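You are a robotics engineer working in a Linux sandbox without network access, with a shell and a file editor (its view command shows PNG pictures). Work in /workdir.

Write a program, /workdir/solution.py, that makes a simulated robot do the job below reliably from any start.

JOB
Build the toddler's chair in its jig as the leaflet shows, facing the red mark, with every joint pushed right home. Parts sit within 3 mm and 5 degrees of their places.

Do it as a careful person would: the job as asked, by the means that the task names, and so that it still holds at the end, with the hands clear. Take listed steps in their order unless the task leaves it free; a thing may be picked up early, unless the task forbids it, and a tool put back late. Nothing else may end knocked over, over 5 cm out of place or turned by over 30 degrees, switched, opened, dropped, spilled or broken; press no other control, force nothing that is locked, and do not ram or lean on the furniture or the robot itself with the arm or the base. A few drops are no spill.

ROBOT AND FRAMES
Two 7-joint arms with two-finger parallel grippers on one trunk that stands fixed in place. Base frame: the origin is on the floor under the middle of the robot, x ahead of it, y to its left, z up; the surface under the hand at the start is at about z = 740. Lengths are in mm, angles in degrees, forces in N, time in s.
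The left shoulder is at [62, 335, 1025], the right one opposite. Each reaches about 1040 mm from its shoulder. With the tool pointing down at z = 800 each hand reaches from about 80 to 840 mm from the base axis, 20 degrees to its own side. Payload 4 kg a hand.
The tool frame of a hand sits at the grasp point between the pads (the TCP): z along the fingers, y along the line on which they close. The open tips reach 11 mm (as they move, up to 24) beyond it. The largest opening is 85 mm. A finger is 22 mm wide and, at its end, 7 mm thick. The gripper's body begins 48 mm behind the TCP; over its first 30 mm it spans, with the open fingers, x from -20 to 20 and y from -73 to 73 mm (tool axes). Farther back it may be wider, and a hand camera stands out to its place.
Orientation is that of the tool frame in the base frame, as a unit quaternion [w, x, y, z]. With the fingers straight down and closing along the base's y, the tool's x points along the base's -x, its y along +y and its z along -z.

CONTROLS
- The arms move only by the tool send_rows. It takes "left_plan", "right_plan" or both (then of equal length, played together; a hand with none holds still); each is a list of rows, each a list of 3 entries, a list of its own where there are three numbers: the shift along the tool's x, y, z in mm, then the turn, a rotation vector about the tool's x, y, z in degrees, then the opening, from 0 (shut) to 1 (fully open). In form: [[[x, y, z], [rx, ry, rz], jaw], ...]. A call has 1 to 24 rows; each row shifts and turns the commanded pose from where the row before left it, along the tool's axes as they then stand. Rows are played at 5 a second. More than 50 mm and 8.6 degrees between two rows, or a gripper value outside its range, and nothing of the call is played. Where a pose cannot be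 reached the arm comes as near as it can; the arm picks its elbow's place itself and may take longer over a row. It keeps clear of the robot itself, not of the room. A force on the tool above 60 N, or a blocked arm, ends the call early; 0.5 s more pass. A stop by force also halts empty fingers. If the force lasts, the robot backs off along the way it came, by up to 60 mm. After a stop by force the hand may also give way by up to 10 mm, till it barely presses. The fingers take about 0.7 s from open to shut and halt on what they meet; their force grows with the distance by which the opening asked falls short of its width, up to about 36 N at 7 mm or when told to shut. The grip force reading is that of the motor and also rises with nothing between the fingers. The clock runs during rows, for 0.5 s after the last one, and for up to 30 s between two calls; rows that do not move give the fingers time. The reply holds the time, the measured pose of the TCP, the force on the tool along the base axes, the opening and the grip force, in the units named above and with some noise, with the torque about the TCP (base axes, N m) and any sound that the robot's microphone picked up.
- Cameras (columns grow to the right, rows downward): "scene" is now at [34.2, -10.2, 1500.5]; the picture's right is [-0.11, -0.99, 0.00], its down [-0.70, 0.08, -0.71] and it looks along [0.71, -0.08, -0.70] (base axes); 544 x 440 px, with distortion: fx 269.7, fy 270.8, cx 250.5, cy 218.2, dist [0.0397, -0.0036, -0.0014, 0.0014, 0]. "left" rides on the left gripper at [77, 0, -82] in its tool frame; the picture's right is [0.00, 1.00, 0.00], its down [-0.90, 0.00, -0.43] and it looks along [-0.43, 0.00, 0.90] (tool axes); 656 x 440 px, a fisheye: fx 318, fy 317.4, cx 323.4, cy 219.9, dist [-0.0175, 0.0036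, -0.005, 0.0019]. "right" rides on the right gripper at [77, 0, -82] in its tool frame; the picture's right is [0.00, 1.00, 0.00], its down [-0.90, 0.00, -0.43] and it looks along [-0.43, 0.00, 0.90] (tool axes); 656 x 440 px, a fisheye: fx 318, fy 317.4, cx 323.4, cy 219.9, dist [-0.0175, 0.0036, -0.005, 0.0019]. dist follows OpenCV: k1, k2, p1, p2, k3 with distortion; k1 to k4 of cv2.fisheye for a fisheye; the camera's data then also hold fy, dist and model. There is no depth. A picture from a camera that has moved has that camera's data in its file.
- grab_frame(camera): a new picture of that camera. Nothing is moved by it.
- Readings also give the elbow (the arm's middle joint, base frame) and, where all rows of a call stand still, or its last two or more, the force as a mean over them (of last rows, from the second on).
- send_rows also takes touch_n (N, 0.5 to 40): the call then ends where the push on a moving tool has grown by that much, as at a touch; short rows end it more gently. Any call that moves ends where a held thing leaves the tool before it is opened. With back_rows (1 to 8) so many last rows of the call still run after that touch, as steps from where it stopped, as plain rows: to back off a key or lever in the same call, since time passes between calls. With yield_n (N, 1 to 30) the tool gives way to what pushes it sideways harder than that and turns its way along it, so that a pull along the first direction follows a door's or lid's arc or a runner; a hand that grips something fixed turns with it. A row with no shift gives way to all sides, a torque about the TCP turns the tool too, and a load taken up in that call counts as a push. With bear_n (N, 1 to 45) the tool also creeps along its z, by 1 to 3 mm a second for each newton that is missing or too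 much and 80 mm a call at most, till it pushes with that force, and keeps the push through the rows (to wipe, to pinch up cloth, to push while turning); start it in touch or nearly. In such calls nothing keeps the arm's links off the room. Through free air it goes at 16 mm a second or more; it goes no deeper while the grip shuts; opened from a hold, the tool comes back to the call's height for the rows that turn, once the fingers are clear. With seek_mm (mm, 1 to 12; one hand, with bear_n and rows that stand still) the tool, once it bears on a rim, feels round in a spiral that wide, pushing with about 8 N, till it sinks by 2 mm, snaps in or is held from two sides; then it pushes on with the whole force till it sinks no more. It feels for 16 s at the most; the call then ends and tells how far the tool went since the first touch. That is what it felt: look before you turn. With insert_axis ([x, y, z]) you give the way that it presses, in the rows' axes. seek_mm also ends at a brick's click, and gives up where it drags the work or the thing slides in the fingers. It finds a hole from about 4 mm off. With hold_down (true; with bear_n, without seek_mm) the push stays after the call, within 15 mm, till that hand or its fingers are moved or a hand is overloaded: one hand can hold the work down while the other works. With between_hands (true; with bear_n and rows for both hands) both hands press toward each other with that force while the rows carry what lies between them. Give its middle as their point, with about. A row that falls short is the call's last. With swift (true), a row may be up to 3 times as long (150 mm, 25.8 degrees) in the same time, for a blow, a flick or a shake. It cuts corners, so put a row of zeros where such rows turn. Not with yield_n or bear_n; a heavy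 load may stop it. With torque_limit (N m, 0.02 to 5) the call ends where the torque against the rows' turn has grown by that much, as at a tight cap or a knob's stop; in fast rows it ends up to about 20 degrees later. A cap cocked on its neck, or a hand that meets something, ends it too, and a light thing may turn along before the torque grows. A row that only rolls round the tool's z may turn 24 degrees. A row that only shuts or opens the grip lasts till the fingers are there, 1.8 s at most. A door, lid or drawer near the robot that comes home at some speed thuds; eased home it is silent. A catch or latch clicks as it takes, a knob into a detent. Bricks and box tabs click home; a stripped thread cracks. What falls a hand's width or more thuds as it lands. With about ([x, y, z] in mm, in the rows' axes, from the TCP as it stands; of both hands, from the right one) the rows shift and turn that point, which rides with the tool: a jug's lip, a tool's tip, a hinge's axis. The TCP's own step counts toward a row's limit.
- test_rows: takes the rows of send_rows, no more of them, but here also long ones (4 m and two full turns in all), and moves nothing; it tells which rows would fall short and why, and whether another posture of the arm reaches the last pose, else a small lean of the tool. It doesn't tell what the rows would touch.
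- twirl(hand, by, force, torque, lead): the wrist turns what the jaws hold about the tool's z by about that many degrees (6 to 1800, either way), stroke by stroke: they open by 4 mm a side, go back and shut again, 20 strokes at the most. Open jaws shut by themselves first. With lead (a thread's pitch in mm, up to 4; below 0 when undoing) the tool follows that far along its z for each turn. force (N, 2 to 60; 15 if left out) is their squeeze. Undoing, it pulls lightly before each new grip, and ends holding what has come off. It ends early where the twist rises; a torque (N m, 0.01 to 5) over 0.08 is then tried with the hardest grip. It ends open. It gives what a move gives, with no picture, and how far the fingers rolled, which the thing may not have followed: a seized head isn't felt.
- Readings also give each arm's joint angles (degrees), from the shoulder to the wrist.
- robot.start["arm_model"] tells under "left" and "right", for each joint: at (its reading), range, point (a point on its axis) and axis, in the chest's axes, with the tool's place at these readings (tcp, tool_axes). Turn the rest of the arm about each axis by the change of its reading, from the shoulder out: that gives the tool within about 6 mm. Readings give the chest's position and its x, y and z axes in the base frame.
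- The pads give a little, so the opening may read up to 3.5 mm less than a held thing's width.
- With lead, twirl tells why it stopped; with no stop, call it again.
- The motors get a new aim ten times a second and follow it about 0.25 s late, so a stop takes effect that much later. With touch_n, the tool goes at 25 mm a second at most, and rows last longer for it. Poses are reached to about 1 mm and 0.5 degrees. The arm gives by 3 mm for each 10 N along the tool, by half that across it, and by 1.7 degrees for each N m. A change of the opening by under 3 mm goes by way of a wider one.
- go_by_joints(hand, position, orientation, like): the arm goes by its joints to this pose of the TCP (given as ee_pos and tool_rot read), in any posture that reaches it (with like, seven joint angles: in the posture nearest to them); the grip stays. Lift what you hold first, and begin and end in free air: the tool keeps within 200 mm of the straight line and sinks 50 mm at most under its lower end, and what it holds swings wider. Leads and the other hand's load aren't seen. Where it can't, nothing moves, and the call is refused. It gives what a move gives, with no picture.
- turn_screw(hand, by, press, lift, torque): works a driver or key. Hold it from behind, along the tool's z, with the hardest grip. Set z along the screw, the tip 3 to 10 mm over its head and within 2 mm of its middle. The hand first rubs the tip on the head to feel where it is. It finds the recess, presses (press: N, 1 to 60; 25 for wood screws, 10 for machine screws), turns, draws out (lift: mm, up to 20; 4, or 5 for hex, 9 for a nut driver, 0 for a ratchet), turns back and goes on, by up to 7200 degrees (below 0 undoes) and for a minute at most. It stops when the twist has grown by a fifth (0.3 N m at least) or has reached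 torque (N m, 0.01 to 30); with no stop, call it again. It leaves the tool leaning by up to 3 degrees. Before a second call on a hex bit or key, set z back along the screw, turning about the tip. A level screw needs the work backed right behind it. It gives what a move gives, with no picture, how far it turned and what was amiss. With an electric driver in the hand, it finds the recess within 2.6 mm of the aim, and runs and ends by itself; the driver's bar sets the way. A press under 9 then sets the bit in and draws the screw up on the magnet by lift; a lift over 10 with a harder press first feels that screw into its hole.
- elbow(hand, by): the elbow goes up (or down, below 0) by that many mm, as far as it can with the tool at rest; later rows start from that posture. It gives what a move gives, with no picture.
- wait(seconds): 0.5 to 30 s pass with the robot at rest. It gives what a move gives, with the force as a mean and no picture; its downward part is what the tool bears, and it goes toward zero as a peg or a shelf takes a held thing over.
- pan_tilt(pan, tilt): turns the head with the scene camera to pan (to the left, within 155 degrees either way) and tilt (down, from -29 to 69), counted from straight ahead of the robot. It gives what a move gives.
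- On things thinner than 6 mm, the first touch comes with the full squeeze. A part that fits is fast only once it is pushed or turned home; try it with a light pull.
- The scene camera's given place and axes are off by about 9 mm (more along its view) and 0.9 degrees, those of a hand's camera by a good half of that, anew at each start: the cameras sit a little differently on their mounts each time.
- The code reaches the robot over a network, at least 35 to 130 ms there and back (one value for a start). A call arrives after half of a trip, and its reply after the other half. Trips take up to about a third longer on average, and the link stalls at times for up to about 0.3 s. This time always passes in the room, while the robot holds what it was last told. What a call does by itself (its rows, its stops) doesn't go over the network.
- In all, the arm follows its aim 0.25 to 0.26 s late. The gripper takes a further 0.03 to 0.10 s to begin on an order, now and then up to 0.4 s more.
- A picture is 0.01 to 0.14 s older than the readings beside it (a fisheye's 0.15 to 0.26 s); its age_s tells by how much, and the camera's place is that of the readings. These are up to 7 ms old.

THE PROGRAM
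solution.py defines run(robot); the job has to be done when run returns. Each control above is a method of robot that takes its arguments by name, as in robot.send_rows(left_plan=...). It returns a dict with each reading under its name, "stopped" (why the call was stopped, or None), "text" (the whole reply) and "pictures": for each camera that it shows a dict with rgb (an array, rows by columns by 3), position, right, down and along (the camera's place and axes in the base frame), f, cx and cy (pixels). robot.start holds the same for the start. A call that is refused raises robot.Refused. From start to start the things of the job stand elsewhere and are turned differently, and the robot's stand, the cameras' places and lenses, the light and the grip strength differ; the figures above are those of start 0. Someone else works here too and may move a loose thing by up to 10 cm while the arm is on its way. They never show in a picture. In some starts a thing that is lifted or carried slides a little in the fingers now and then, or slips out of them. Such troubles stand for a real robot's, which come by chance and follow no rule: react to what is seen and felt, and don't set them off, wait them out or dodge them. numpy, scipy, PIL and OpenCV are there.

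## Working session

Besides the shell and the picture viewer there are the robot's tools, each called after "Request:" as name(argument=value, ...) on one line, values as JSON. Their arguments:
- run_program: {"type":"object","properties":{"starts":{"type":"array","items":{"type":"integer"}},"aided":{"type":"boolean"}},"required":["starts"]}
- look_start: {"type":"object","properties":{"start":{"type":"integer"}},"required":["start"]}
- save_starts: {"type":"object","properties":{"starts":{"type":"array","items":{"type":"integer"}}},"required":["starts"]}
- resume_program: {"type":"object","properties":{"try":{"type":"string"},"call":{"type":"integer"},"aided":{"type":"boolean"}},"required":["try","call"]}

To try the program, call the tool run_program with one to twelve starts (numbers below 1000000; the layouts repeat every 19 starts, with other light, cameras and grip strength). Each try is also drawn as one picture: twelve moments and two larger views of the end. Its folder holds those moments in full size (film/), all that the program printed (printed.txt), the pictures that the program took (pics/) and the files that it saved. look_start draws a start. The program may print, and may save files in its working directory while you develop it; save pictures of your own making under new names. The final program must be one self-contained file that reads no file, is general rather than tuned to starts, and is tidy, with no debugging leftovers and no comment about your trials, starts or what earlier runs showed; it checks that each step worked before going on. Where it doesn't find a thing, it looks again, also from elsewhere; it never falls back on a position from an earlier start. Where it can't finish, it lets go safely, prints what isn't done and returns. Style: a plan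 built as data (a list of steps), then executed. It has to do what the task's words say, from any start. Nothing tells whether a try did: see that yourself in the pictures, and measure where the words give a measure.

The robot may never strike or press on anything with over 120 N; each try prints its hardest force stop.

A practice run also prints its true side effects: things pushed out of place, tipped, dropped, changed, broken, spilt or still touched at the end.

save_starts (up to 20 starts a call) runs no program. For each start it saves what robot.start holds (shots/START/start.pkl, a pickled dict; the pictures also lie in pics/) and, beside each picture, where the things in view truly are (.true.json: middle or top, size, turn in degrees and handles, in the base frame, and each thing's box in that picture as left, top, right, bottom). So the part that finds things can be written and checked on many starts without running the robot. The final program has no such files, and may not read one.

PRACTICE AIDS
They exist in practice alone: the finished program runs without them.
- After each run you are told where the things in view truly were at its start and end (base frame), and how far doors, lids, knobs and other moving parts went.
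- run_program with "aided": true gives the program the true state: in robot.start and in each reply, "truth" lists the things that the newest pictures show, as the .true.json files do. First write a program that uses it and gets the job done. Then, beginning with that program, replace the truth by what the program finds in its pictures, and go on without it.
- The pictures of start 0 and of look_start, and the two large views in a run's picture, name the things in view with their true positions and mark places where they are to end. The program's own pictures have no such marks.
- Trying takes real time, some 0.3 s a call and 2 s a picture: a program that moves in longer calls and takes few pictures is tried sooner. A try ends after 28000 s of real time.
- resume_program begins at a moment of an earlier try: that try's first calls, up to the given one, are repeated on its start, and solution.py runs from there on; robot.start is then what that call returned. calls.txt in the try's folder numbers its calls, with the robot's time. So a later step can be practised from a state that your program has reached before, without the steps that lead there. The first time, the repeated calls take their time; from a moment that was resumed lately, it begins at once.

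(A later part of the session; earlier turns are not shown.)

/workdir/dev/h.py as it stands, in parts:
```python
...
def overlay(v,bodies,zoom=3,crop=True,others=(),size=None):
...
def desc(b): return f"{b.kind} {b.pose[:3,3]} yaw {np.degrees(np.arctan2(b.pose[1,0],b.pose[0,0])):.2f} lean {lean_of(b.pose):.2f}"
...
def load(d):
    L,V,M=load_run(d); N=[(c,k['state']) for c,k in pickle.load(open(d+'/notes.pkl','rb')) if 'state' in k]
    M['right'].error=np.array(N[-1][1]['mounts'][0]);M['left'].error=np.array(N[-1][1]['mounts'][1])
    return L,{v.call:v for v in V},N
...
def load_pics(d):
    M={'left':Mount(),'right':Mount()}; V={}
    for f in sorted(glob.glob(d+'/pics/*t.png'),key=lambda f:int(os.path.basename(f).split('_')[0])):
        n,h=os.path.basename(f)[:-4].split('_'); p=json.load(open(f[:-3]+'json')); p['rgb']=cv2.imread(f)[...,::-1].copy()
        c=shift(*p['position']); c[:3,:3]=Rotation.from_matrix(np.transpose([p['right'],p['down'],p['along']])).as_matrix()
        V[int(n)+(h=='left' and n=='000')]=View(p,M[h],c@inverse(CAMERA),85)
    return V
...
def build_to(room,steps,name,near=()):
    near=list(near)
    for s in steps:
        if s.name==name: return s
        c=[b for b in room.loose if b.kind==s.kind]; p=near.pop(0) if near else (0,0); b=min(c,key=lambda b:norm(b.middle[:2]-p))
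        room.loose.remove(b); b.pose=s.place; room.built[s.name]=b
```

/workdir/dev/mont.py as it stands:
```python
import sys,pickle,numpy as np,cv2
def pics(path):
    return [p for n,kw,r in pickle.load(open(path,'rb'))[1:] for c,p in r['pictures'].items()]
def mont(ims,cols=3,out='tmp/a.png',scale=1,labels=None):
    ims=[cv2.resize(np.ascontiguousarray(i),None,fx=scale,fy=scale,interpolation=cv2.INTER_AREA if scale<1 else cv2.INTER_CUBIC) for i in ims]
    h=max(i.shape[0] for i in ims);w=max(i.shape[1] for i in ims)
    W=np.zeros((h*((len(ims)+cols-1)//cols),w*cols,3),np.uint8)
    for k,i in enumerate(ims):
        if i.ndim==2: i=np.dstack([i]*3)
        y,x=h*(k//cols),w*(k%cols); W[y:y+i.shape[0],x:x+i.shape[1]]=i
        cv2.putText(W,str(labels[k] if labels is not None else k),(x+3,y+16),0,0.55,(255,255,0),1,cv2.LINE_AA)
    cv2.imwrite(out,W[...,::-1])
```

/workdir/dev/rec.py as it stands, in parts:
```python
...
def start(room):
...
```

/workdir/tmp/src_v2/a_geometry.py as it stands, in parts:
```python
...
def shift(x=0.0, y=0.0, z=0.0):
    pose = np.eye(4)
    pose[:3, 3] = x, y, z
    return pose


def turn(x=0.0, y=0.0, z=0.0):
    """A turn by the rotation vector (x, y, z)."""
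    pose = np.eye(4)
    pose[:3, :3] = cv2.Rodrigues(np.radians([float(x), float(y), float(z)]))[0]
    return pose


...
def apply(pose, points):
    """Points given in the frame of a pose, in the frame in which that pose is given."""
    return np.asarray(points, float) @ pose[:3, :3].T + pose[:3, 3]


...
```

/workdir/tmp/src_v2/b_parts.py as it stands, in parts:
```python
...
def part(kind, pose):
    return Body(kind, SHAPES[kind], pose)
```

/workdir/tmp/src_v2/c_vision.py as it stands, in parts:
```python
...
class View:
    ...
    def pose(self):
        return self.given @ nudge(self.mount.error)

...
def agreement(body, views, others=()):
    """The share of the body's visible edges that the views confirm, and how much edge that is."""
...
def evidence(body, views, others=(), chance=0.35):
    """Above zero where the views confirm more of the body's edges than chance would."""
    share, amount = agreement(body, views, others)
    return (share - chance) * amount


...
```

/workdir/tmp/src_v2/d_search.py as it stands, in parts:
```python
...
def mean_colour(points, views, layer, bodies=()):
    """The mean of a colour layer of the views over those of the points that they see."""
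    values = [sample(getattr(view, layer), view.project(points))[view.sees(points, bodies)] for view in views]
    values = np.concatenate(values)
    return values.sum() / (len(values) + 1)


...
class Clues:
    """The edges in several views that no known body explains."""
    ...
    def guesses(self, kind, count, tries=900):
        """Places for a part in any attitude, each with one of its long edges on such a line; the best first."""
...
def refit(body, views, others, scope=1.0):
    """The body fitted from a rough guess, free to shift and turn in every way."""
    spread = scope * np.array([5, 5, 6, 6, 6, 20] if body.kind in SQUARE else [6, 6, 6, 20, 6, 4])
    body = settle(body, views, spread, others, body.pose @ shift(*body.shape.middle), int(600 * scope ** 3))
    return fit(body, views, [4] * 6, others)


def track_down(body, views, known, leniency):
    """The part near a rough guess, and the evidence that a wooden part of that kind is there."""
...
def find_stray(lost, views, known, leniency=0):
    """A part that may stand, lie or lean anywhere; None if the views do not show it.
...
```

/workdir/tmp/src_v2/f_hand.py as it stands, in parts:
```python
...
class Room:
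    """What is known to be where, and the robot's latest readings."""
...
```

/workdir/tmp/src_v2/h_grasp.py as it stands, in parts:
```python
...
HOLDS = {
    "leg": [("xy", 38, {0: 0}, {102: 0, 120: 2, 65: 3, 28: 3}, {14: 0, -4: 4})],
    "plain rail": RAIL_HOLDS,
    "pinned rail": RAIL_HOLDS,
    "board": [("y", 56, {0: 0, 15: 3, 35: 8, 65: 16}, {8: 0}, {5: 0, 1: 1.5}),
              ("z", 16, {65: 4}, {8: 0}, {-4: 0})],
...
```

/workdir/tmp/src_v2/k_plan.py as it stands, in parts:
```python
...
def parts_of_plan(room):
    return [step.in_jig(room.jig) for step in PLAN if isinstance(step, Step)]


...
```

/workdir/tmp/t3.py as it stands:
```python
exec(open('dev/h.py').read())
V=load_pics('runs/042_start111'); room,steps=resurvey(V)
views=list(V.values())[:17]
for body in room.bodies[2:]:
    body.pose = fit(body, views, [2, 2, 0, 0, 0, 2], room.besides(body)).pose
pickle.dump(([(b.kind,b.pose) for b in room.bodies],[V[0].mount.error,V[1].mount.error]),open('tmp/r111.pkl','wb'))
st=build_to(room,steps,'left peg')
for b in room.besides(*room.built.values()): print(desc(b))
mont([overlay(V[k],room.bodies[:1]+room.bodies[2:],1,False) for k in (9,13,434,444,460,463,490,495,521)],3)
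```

View /workdir/tmp/a.png

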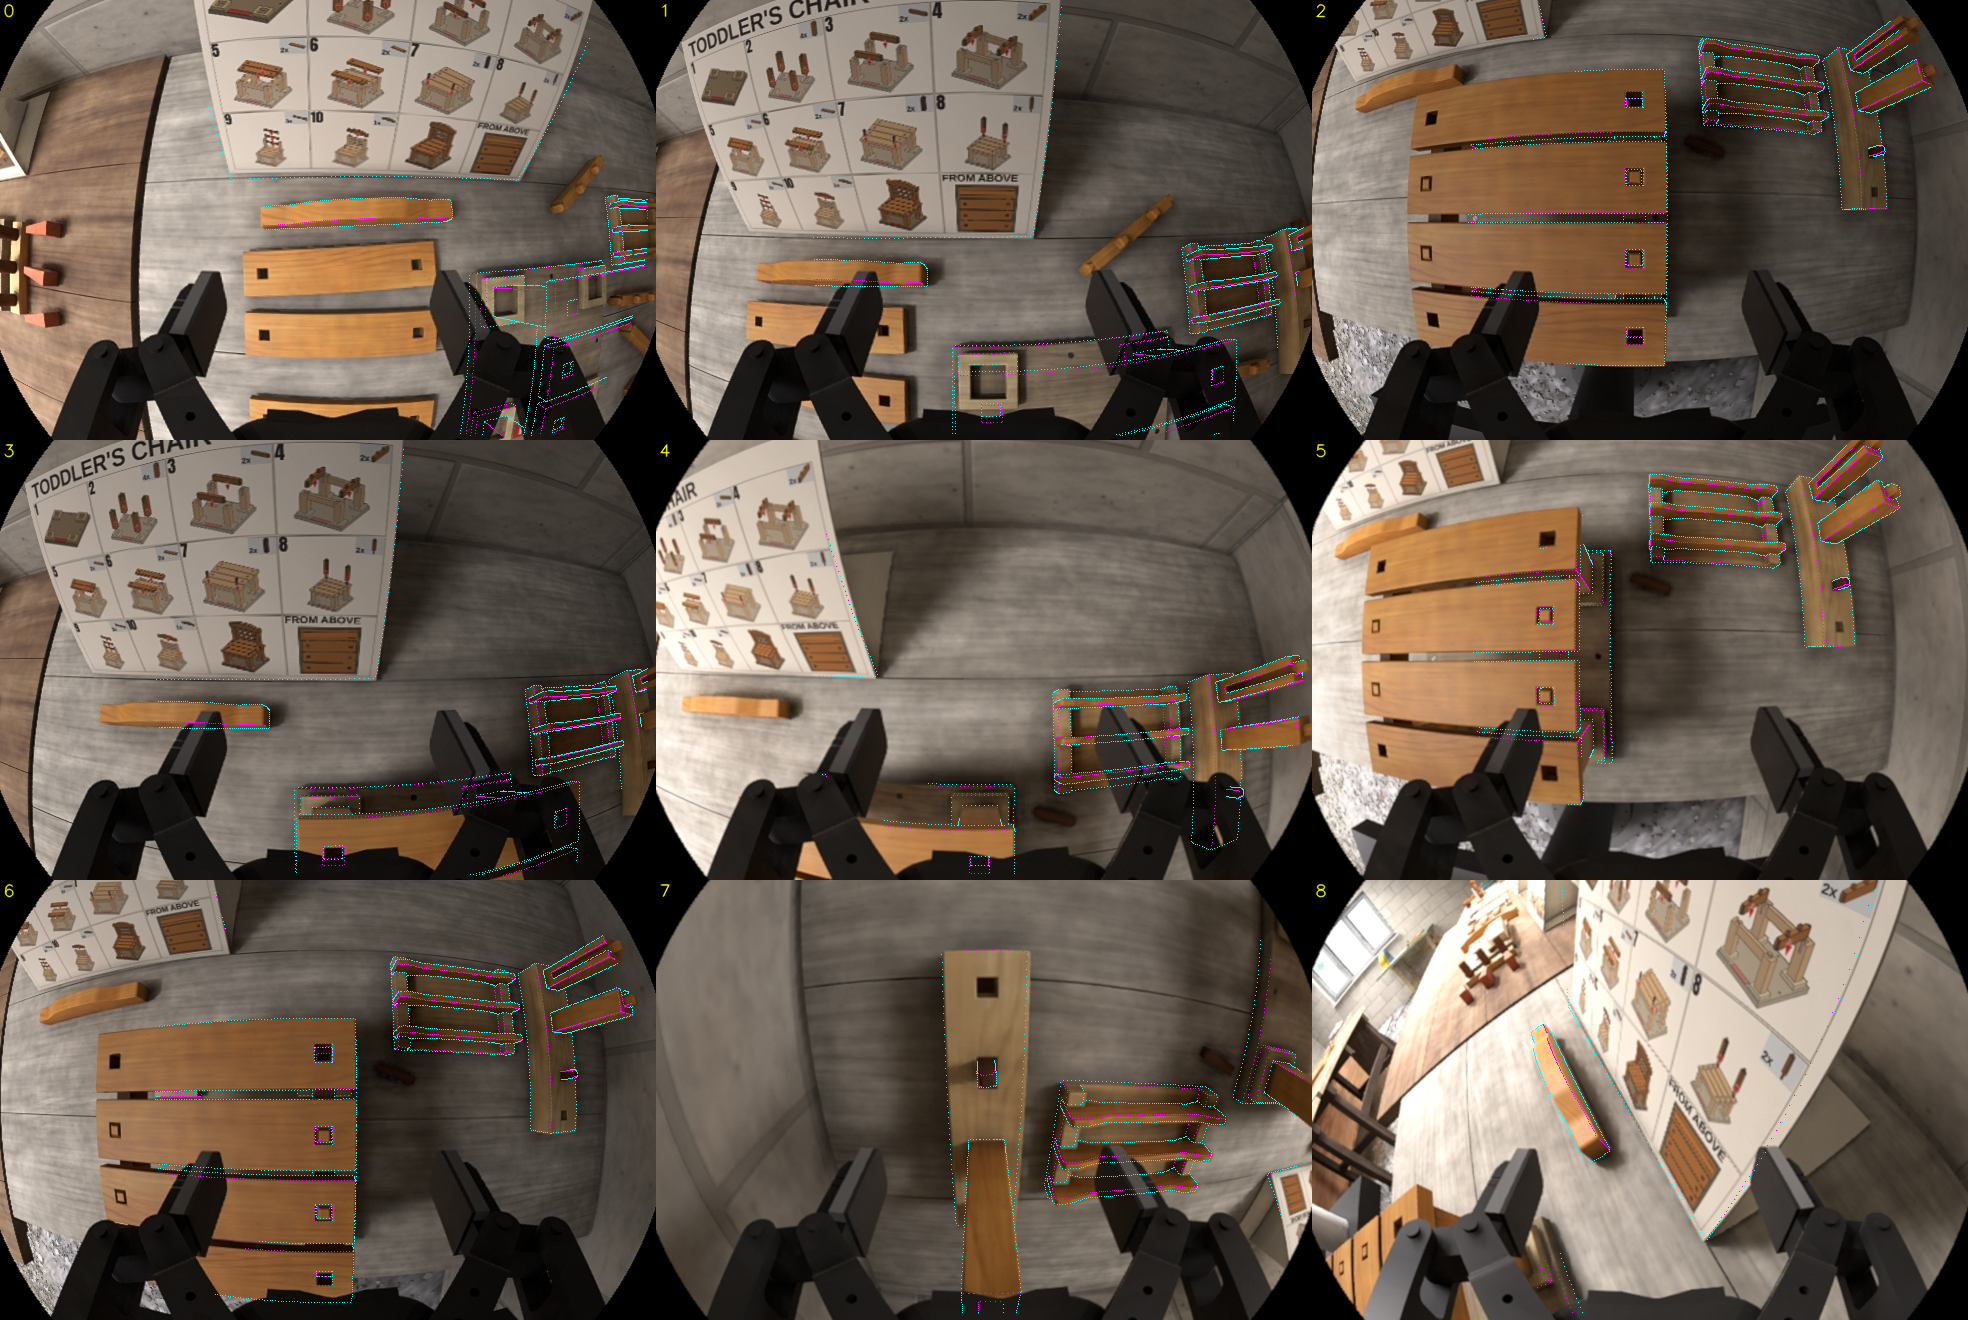

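```bash
cd /workdir; export OMP_NUM_THREADS=1; cat > tmp/c111.py <<'E'
exec(open('dev/h.py').read())
V=load_pics('runs/042_start111')
bs,errs=pickle.load(open('tmp/r111.pkl','rb')); V[0].mount.error,V[1].mount.error=errs
class R: pass
r=R(); r.start=pickle.load(open('/workdir/shots/0/start.pkl','rb')); room=Room(r)
room.bodies=[part(k,p) for k,p in bs]; room.jig=room.bodies[0]; room.loose=[b for b in room.bodies if b.kind in HOLDS]; room.rack=room.bodies[-1]
steps=parts_of_plan(room)
st=build_to(room,steps,'left peg')
E
cat > tmp/t4.py <<'E'
exec(open('tmp/c111.py').read())
known=room.bodies
S={'a':[428,431,434],'b':[k for k in V if 428<=k<=473],'c':[480,484,487,490]}
lost=part('peg',shift(z=30)@st.place)
views=[V[k] for k in S['b']]
true=max((refit(part('peg',shift(621,-180,746)@turn(z=y)@turn(y=90)@shift(z=-26)),views,known) for y in (50,70,90,230,250,270)),key=lambda b:evidence(b,views,known))
print(desc(true),true.middle,true.pose[:3,2])
for k in S['b']+S['c']: print(k,np.round(agreement(true,[V[k]],known),2), mean_colour(apply(true.pose,true.shape.skin),[V[k]],'wood',known))
for n,l in (('a',0),('b',0),('c',1)):
    views=[V[k] for k in S[n]]
    print(n,'true',agreement(true,views,known),evidence(true,views,known,0.45))
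    t=time.time()
    for g in Clues(views,known).guesses('peg',8+len(views)):
        b,m=track_down(g,views,known,l); print('  ',g.middle,b.middle,round(m,1),np.round(agreement(b,views,known),2))
    f=find_stray(lost,views,known,l); print('->',f and f.middle,time.time()-t)
mont([overlay(V[k],[true]+room.bodies[:1]+room.bodies[2:],2,False) for k in (463,)],1)
E
python tmp/t4.py
```

```text
peg [ 610.74 -207.36  749.52] yaw -118.69 lean 91.08 [ 620.98 -182.39  749.01] [ 0.38  0.92 -0.02]
428 [0. 0.] 0.0
431 [0. 0.] 0.0
434 [ 0.36 79.05] 0.857074
438 [0. 0.] 0.0
441 [0. 0.] 0.0
444 [0.02 8.6 ] 0.0
448 [ 0.4  17.74] 0.70358074
451 [0. 0.] 0.0
454 [0. 0.] 0.0
457 [0. 0.] 0.0
460 [ 0.44 80.74] 0.85065717
463 [ 0.47 77.16] 0.8468582
468 [ 0.18 89.28] 0.46460503
473 [0. 0.] 0.0
480 [0. 0.] 0.0
484 [0. 0.] 0.0
487 [ 0.36 55.74] 0.8675597
490 [ 0.48 80.75] 0.82626224
a true (np.float64(0.36297025274390593), np.float64(79.05248147565064)) -6.879917482792934
   [803.18 100.43 766.79] [803.18 100.43 766.79] -inf [  0.54 137.83]
   [806.38  98.77 760.29] [806.38  98.77 760.29] -inf [ 0.63 83.59]
   [805.21 104.39 762.98] [805.21 104.39 762.98] -inf [ 0.61 99.6 ]
   [798.47  99.32 778.13] [798.47  99.32 778.13] -inf [  0.5 153.6]
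   [782.75 103.94 792.82] [788.93  99.1  784.14] 33.0 [  0.68 143.81]
   [783.58 102.19 792.91] [783.9  101.   791.17] 26.4 [  0.63 144.79]
   [780.81 106.97 801.05] [781.34 101.56 794.79] 24.4 [  0.6 161. ]
   [791.33 104.99 805.63] [790.83  96.69 804.84] 27.0 [  0.62 162.05]
   [776.73 106.87 808.06] [780.56 107.27 796.04] 19.2 [  0.57 166.37]
   [784.66  77.21 807.68] [778.75  81.65 807.15] -2.0 [ 0.43 87.87]
   [794.78  80.88 796.92] [795.4   75.46 786.87] 1.0 [ 0.46 87.56]
-> [788.93  99.1  780.14] 4.06928277015686
b true (np.float64(0.3729331859190409), np.float64(352.5854215862105)) -27.17263513304107
   [806.4  100.09 758.1 ] [806.4  100.09 758.1 ] -inf [  0.72 133.24]
   [803.21  98.91 766.85] [803.21  98.91 766.85] -inf [  0.59 286.93]
   [804.93 101.15 763.32] [804.93 101.15 763.32] -inf [  0.58 329.53]
   [805.28 103.95 768.43] [805.28 103.95 768.43] -inf [  0.51 302.11]
   [800.6  101.29 774.51] [800.6  101.29 774.51] -inf [  0.62 331.09]
   [805.31  98.42 761.78] [805.31  98.42 761.78] -inf [  0.56 214.66]
   [828.05 101.55 810.75] [828.05 101.55 810.75] -inf [  0.38 156.72]
   [796.95 100.18 788.53] [799.84 102.08 775.51] 51.3 [  0.61 328.73]
   [794.01 101.86 794.42] [796.02 100.97 790.12] 2.0 [  0.46 352.47]
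   [799.34 103.65 779.46] [800.7  102.95 773.75] 57.7 [  0.64 303.92]
   [799.53  86.67 778.42] [799.53  86.67 778.42] -inf [  0.42 247.95]
   [800.09  97.68 782.85] [800.21 103.   774.68] 42.5 [  0.59 302.43]
   [790.82  99.56 807.36] [789.34 100.54 806.32] 36.9 [  0.56 326.08]
   [798.75  86.81 787.04] [799.85  86.54 776.56] 12.1 [  0.5  243.34]
   [ 618.99 -184.68  751.49] [ 620.36 -181.93  753.16] -29.6 [  0.37 351.87]
   [794.65 102.11 800.45] [791.59 100.46 803.31] 46.5 [  0.58 359.7 ]
   [ 620.56 -180.59  759.64] [ 620.36 -181.93  753.29] -23.7 [  0.38 355.06]
   [812.13 103.25 778.11] [812.13 103.25 778.11] -inf [  0.49 234.16]
   [800.42  99.3  810.88] [801.17  99.51 813.36] -0.2 [  0.45 253.28]
   [ 623.71 -179.38  755.64] [ 621.04 -182.13  748.63] -26.4 [  0.38 356.68]
   [ 620.56 -183.82  761.83] [ 619.76 -185.14  752.65] -23.7 [  0.38 321.05]
   [ 618.46 -180.02  750.86] [ 620.69 -182.2   749.35] -28.2 [  0.37 356.8 ]
-> [800.7  102.95 771.25] 23.516363382339478
c true (np.float64(0.4441592939984739), np.float64(136.49030634048103)) -0.7971997513929815
   [827.8   97.49 810.09] [827.8   97.49 810.09] -inf [  0.48 143.52]
   [830.36  97.59 805.25] [830.36  97.59 805.25] -inf [ 0.5  79.36]
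   [828.08  94.52 811.89] [827.85 103.63 817.45] 27.8 [  0.55 209.94]
   [822.34  99.55 812.68] [822.34  99.55 812.68] -inf [  0.31 222.36]
   [825.34  93.51 816.12] [825.34  93.51 816.12] -inf [  0.45 212.9 ]
   [822.85  95.58 813.65] [822.85  95.58 813.65] -inf [  0.4  209.79]
   [823.89  96.78 821.37] [829.09 105.78 807.38] 15.9 [  0.54 135.68]
   [819.92  95.93 816.19] [819.92  95.93 816.19] -inf [  0.42 241.65]
   [815.47 103.22 826.76] [823.13  99.08 828.41] 52.3 [  0.63 248.81]
   [814.62 103.06 821.14] [824.68  95.06 817.01] 14.7 [  0.49 213.61]
   [771.64  78.63 840.1 ] [771.64  78.63 840.1 ] -inf [  0.22 193.12]
   [797.33  92.53 827.11] [796.31  90.62 827.69] 13.9 [  0.48 228.1 ]
-> [823.13  99.08 824.41] 5.824958562850952
```

View /workdir/tmp/a.png

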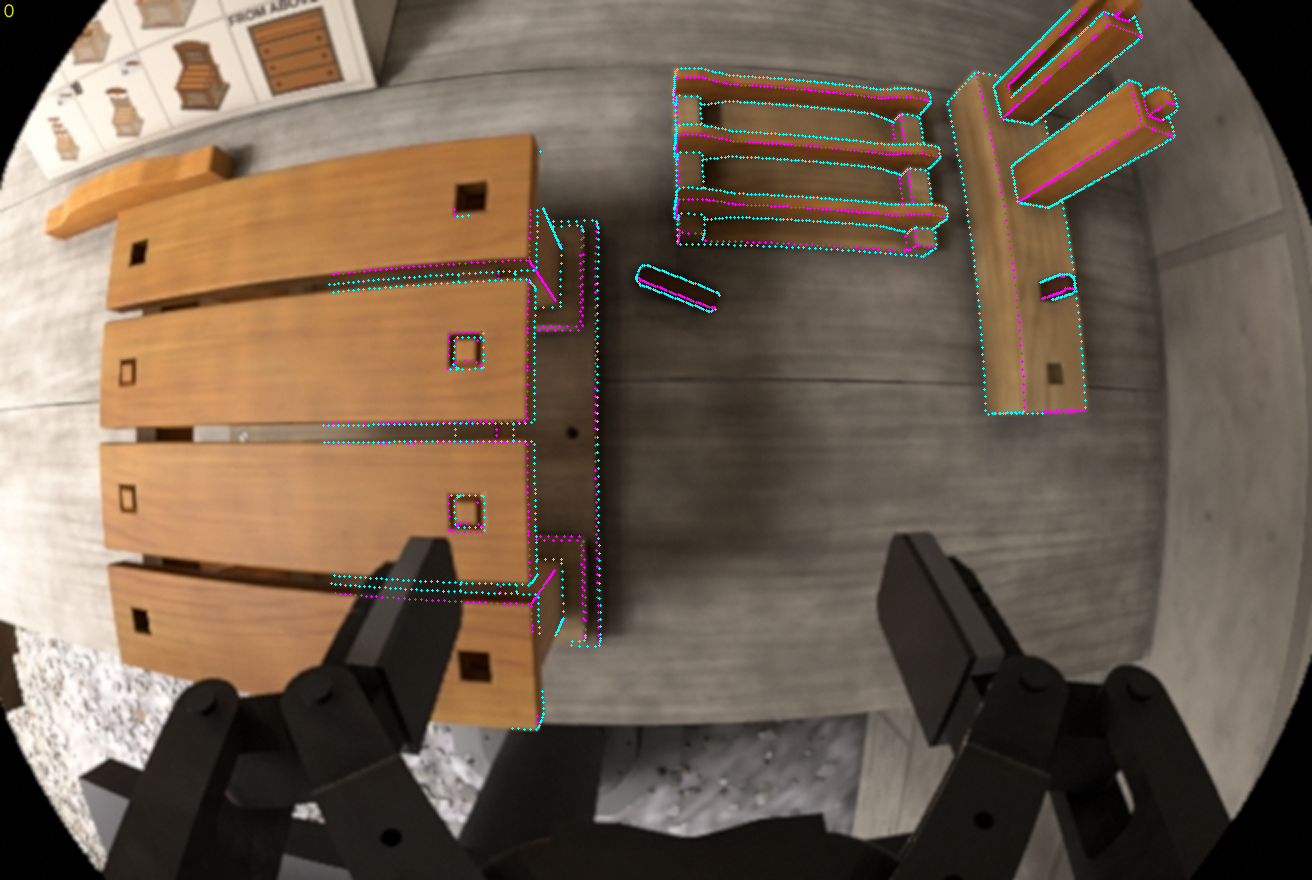

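```bash
cd /workdir; export OMP_NUM_THREADS=1; python - <<'E'
s=open('dev/h.py').read()
s=s.replace("np.transpose([p['right'],p['down'],p['along']])).as_matrix()\n        V[int(n)","np.transpose([-np.array(p['down']),p['right'],p['along']])).as_matrix()\n        V[int(n)")
open('dev/h.py','w').write(s)
E
cat dev/rec.py dev/mk.py dev/show.sh; cat notes.txt | head -40; grep -l "search peg" runs/*/printed.txt runs/*/*.txt 2>/dev/null | sort -u; ls runs/039_start83; nproc
```

```text
import pickle, time, traceback
_run = run
class _Rec:
    def __init__(s, robot):
        s._r=robot; s.start=robot.start; s.Refused=robot.Refused; s.log=[('start',{},s.lean(robot.start))]; s.t=0; s.by=collections.Counter()
    def lean(s,r):
        r=dict(r); r['pictures']={c:{k:v for k,v in p.items() if k!='rgb'} for c,p in r.get('pictures',{}).items()}; return r
    def __getattr__(s,n):
        def f(**kw):
            t=time.time(); r=getattr(s._r,n)(**kw); s.t+=time.time()-t; s.by[n]+=time.time()-t; s.log.append((n,kw,s.lean(r))); return r
        return f
NOTES=[]; LOG=open('notes.txt','w')
def note(*a, **k):
    if a:
        print(f'[{len(REC.log)-1}]', *a, file=LOG, flush=True)
        if a[0].startswith('TROUBLE'): print(f'[{len(REC.log)-1}]', *a)
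    if k: NOTES.append((len(REC.log)-1,k))
def run(robot):
    global REC
    np.set_printoptions(precision=1,suppress=True,linewidth=160)
    REC=_Rec(robot); t=time.time()
    try: _run(REC)
    except Exception: print(traceback.format_exc(limit=-3)); print(traceback.format_exc(),file=LOG,flush=True)
    finally:
        pickle.dump(REC.log,open('log.pkl','wb')); pickle.dump(NOTES,open('notes.pkl','wb'))
        print('real',round(time.time()-t),{k:round(v) for k,v in REC.by.items()},'cpu',round(time.process_time()),'MB',__import__('resource').getrusage(0).ru_maxrss//1000,file=LOG,flush=True)

def off(a, b):
    return np.r_[a[:3, 3] - b[:3, 3], b[:3,:3] @ turn_of(inverse(b) @ a)]
def truth_off(body):
    T = [r['truth'] for n, kw, r in REC.log if r.get('truth')]
    T = [t for t in (T[-1] if T else []) if body.kind.split()[0] in t['name']]
    if not T: return ''
    t = min(T, key=lambda t: norm(t['centre'] - body.middle))
    return f"true {t['centre'] - body.middle} tilt {t['tilt']}"
def cdesc(c): return f"{c.hand.name[0]} s{slant_of(c.pick.tool):.0f}/{slant_of(c.put.tool):.0f} r{c.skew[0]},{c.skew[1]}" + (f" g{c.grasp.cost} e{c.put.tool[2,3]-(c.step.place@c.grasp.pose)[2,3]:.0f}" if c.grasp else str((c.put.tool-c.pick.tool)[:3,3]))
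def state_of(room):
    return dict(bodies=[(b.kind, b.pose.tolist(), b in room.loose) for b in room.bodies], mounts=[h.mount.error.tolist() for h in room.hands], built={n: room.bodies.index(b) for n, b in room.built.items()}, lost=[(b.kind, b.pose.tolist()) for b in room.lost], holders=[(b.kind, b.pose.tolist()) for b in room.holders], rack_home=room.rack and room.rack_home.tolist())
def start(room):
    if not RESUME: return survey(room)
    room.bodies = [part(k, np.array(p)) for k, p, l in RESUME['bodies']]
    room.loose = [b for b, x in zip(room.bodies, RESUME['bodies']) if x[2]]
    room.jig = room.bodies[0]
    room.built = {n: room.bodies[i] for n, i in RESUME['built'].items()} if 'built' in RESUME else dict(zip([s.name for s in PLAN], [b for b in room.besides(*room.loose) if b.kind in HOLDS]))
    room.lost, room.holders = ([part(k, np.array(p)) for k, p in RESUME.get(key, [])] for key in ('lost', 'holders'))
    room.rack = next(b for b in room.bodies if b.kind == 'rack'); room.rack_home = np.array(RESUME.get('rack_home', room.rack.pose))
    for h, m in zip(room.hands, RESUME['mounts']): h.mount.error = np.array(m)

_swing = Hand.swing
_rng = np.random.default_rng()
def _torture(self, stance):
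    if self.load and _rng.random() < TORTURE * min(1, norm(stance.tool[:3, 3] - self.tool[:3, 3]) / 400):
        mid = self.joints + _rng.random() * (stance.joints - self.joints)
        tool = arm_at(self.side, mid)[0]
        if tool[0, 3] > self.room.jig.middle[0] - 60 - 60 * (self.load.kind not in SQUARE):
            with contextlib.suppress(Refused): _swing(self, Stance(tool, mid))
            fallen, self.load = self.held, None
            self.grip(min(85, self.opening + 7)); self.grip(0)
            note('let fall', fallen.kind, fallen.middle)
            raise Slipped(fallen)
    _swing(self, stance)
Hand.swing = _torture
_carry = Planner.carry
def _forced(self, step, parts):
    return (PASS and _rng.random() < PASS and self.direct(step, parts) and self.by_hand_over(step, parts)) or _carry(self, step, parts)
Planner.carry = _forced
_let_go = let_go
def let_go(hand, step, way):
    if 'B' in HOOKS and step.play:
        out = np.sign(step.place[0, 3] - hand.room.jig.middle[0]); m = hand.held.middle
        by = np.array([out * _rng.uniform(-3, 4), _rng.choice([-1, 1]) * _rng.choice([10, 16, 20, 28, 35, 42]), 0]); yaw = _rng.uniform(-2, 2)
        note('misplaced by', by, yaw)
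        hand.line(shift(*m + by) @ turn(z=yaw) @ shift(*-m) @ hand.aim, 5)
    return _let_go(hand, step, way)
_shove = Planner.shove
Planner.shove = lambda self, body, offset: None if 'R' in HOOKS and body.kind == 'rack' else _shove(self, body, offset)
_still = still_to_do
def still_to_do(room): return [] if 'S' in HOOKS and 'right post' in room.built else _still(room)
"""mk.py [run_dir step_name_or_index] builds a dev solution.py"""
import sys,glob,pickle
s=''.join(open(f).read() for f in sorted(glob.glob('/workdir/src/[a-y]_*.py')))
res=None
if len(sys.argv)>1:
    N=[(c,k['state']) for c,k in pickle.load(open(sys.argv[1]+'/notes.pkl','rb')) if 'state' in k]
    c,res=[x for x in N if x[0]<=int(sys.argv[2])][-1]; print('state of call',c)
open('/workdir/solution.py','w').write(s+open('/workdir/dev/rec.py').read()+f'\nTORTURE={__import__("os").environ.get("TORTURE",0)}\nPASS={__import__("os").environ.get("PASS",0)}\nHOOKS={__import__("os").environ.get("HOOKS","")!r}\nRESUME={res!r}\n')
awk -v a=$2 -v b=$3 '{n=substr($1,2,length($1)-2)+0} n>=a&&n<=b' /workdir/runs/$1/notes.txt | grep -v "\] rack\|\] seen" | sed 's/np.float64//g; s/  */ /g; s/\(\.[0-9][0-9]\)[0-9]*/\1/g' | cut -c1-${4:-135}; echo
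runs/017_start18/notes.txt
runs/020_start18/notes.txt
runs/022_start6/notes.txt
runs/023_start15/notes.txt
runs/028_start21/notes.txt
runs/028_start23/notes.txt
runs/028_start30/notes.txt
runs/029_start40/notes.txt
runs/029_start41/notes.txt
runs/029_start42/notes.txt
runs/029_start44/notes.txt
runs/029_start45/notes.txt
runs/031_start47/notes.txt
runs/031_start48/notes.txt
runs/031_start49/notes.txt
runs/033_start52/notes.txt
runs/033_start54/notes.txt
runs/033_start55/notes.txt
runs/033_start56/notes.txt
runs/038_start77/notes.txt
runs/039_start89/notes.txt
calls.txt
film
film.png
log.pkl
notes.pkl
notes.txt
pics
printed.txt
solution.py
1
```

```bash
cd /workdir; export OMP_NUM_THREADS=1; python tmp/t3.py; python tmp/t4.py
```

```text
jig [529.34   3.43 740.6 ] yaw 0.02 lean 0.00
wall [ 529.34 -608.57    0.  ] yaw 0.00 lean 0.00
stand [ 664.19 -426.56  740.  ] yaw 1.29 lean 0.00
post [ 761.92 -423.77  746.  ] yaw 92.47 lean 0.00
post [ 696.78 -424.91  746.  ] yaw 0.98 lean 0.00
slat [ 671.21 -269.38  748.  ] yaw -90.13 lean 0.00
slat [ 759.23 -269.73  748.  ] yaw -90.09 lean 0.00
slat [ 715.19 -269.64  748.  ] yaw -90.19 lean 0.00
top rail [742.04 291.44 740.  ] yaw -87.74 lean 0.00
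peg [ 566.9  -428.14  766.  ] yaw 6.88 lean 0.00
peg [ 622.08 -426.61  766.  ] yaw 5.06 lean 0.00
leaflet [798.05 227.36 740.  ] yaw -0.94 lean 0.00
rack [ 714.89 -269.89  740.  ] yaw -90.19 lean 0.00
peg [ 629.62 -156.85  747.55] yaw 168.47 lean 89.81 [ 620.41 -182.23  747.64] [-0.34 -0.94  0.  ]
428 [0. 0.] 0.0
431 [0. 0.] 0.0
434 [ 0.4  78.73] 0.8884333
438 [0. 0.] 0.0
441 [0. 0.] 0.0
444 [0. 0.] 0.0
448 [ 0.49 17.1 ] 0.7927835
451 [ 0.52 65.07] 0.8778018
454 [ 0.43 64.68] 0.80109906
457 [0. 0.] 0.0
460 [ 0.43 57.38] 0.87352663
463 [ 0.4  80.06] 0.83365726
468 [0. 0.] 0.0
473 [0. 0.] 0.0
480 [0. 0.] 0.0
484 [0. 0.] 0.0
487 [ 0.47 61.25] 0.87894225
490 [ 0.47 78.6 ] 0.85095674
a true (np.float64(0.4005566024841461), np.float64(78.72814743019663)) -3.892587089077965
   [806.91  99.41 758.45] [806.91  99.41 758.45] -inf [ 0.61 57.67]
   [803.29  98.5  767.18] [803.29  98.5  767.18] -inf [  0.44 186.5 ]
   [800.24  99.14 774.95] [800.24  99.14 774.95] -inf [  0.51 191.06]
   [597.17 605.84 740.29] [597.17 605.84 740.29] -inf [  0.24 103.79]
   [599.01 588.76 753.3 ] [599.01 588.76 753.3 ] -inf [  0.33 107.6 ]
   [792.97 100.07 783.56] [795.4   97.19 777.77] -1.3 [  0.44 220.34]
   [633.85 568.29 765.47] [633.85 568.29 765.47] -inf [  0.38 100.35]
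   [795.98  96.19 781.88] [790.08  97.22 782.45] 28.2 [  0.58 216.85]
   [782.54 177.44 847.84] [783.98 178.83 843.6 ] 0.2 [ 0.45 71.65]
   [780.87 173.62 853.48] [781.92 177.12 847.06] -1.5 [ 0.43 74.98]
   [793.18  92.31 801.89] [791.19  92.78 804.2 ] 25.9 [  0.56 229.15]
-> [791.33  99.69 778.27] 5.671283721923828
b true (np.float64(0.46632278306673525), np.float64(363.0137218012449)) 5.925394231209896
   [805.79  98.27 763.53] [805.79  98.27 763.53] -inf [  0.41 544.96]
   [803.52 100.5  765.41] [803.52 100.5  765.41] -inf [  0.52 555.71]
   [803.79 102.45 769.7 ] [803.79 102.45 769.7 ] -inf [  0.3  383.43]
   [802.58 101.76 767.99] [802.58 101.76 767.99] -inf [  0.47 585.81]
   [827.1  102.78 814.54] [827.1  102.78 814.54] -inf [  0.44 425.44]
   [801.4  104.04 775.86] [801.4  104.04 775.86] -inf [  0.32 689.94]
   [633.83 605.35 742.97] [633.83 605.35 742.97] -inf [  0.57 291.67]
   [799.42 107.97 782.4 ] [799.42 107.97 782.4 ] -inf [  0.27 694.73]
   [657.23 609.38 740.91] [657.23 609.38 740.91] -inf [  0.38 264.76]
   [634.86 598.54 745.1 ] [634.86 598.54 745.1 ] -inf [  0.31 287.21]
   [801.48 104.92 767.7 ] [801.48 104.92 767.7 ] -inf [  0.36 446.16]
   [797.39 106.27 789.87] [797.85 101.59 781.03] -59.2 [  0.36 645.54]
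   [637.56 591.96 760.35] [637.56 591.96 760.35] -inf [  0.45 278.16]
   [799.96 102.39 770.62] [799.96 102.39 770.62] -inf [  0.43 686.49]
   [628.89 606.87 739.06] [628.89 606.87 739.06] -inf [  0.34 310.51]
   [824.42 104.74 815.94] [824.42 104.74 815.94] -inf [  0.38 323.11]
   [799.06  89.1  784.5 ] [799.06  89.1  784.5 ] -inf [  0.29 528.26]
   [823.76 101.35 810.69] [823.76 101.35 810.69] -inf [  0.28 362.68]
   [795.37 115.   791.03] [795.87 115.06 788.51] -32.4 [  0.38 487.17]
   [798.21 102.7  772.73] [798.21 102.7  772.73] -inf [  0.34 560.12]
   [797.58 109.82 783.03] [798.91 113.21 778.37] -11.5 [  0.42 427.22]
   [798.19  84.55 782.87] [792.65  80.66 779.78] -34.8 [  0.38 494.92]
-> None 44.93608117103577
c true (np.float64(0.4827733218948987), np.float64(139.8495923145115)) 4.583335705793834
   [827.5   99.62 811.12] [827.5   99.62 811.12] -inf [  0.5  239.56]
   [828.5   94.57 810.12] [831.18 102.48 800.78] 16.1 [ 0.61 86.46]
   [807.56  96.64 758.33] [807.56  96.64 758.33] -inf [ 0.5  83.46]
   [805.81 101.55 764.11] [805.81 101.55 764.11] -inf [  0.44 179.59]
   [830.28  97.23 804.46] [838.32 106.16 813.28] 0.9 [ 0.45 34.42]
   [823.83  98.69 813.87] [823.83  98.69 813.87] -inf [  0.38 233.88]
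   [826.18  93.67 816.04] [826.18  93.67 816.04] -inf [  0.48 274.11]
   [822.17  98.13 813.31] [828.74 104.72 809.85] 12.4 [  0.49 181.15]
   [819.93  95.99 816.66] [819.93  95.99 816.66] -inf [  0.41 317.16]
   [817.38  92.06 825.12] [826.66  95.   817.11] 26.7 [  0.54 225.89]
   [815.99  97.21 822.61] [824.84  99.02 816.34] 26.4 [  0.51 281.56]
   [813.06  91.99 831.47] [813.57  92.35 834.47] 35.7 [  0.54 298.07]
-> [813.57  92.35 830.47] 6.946698904037476
```

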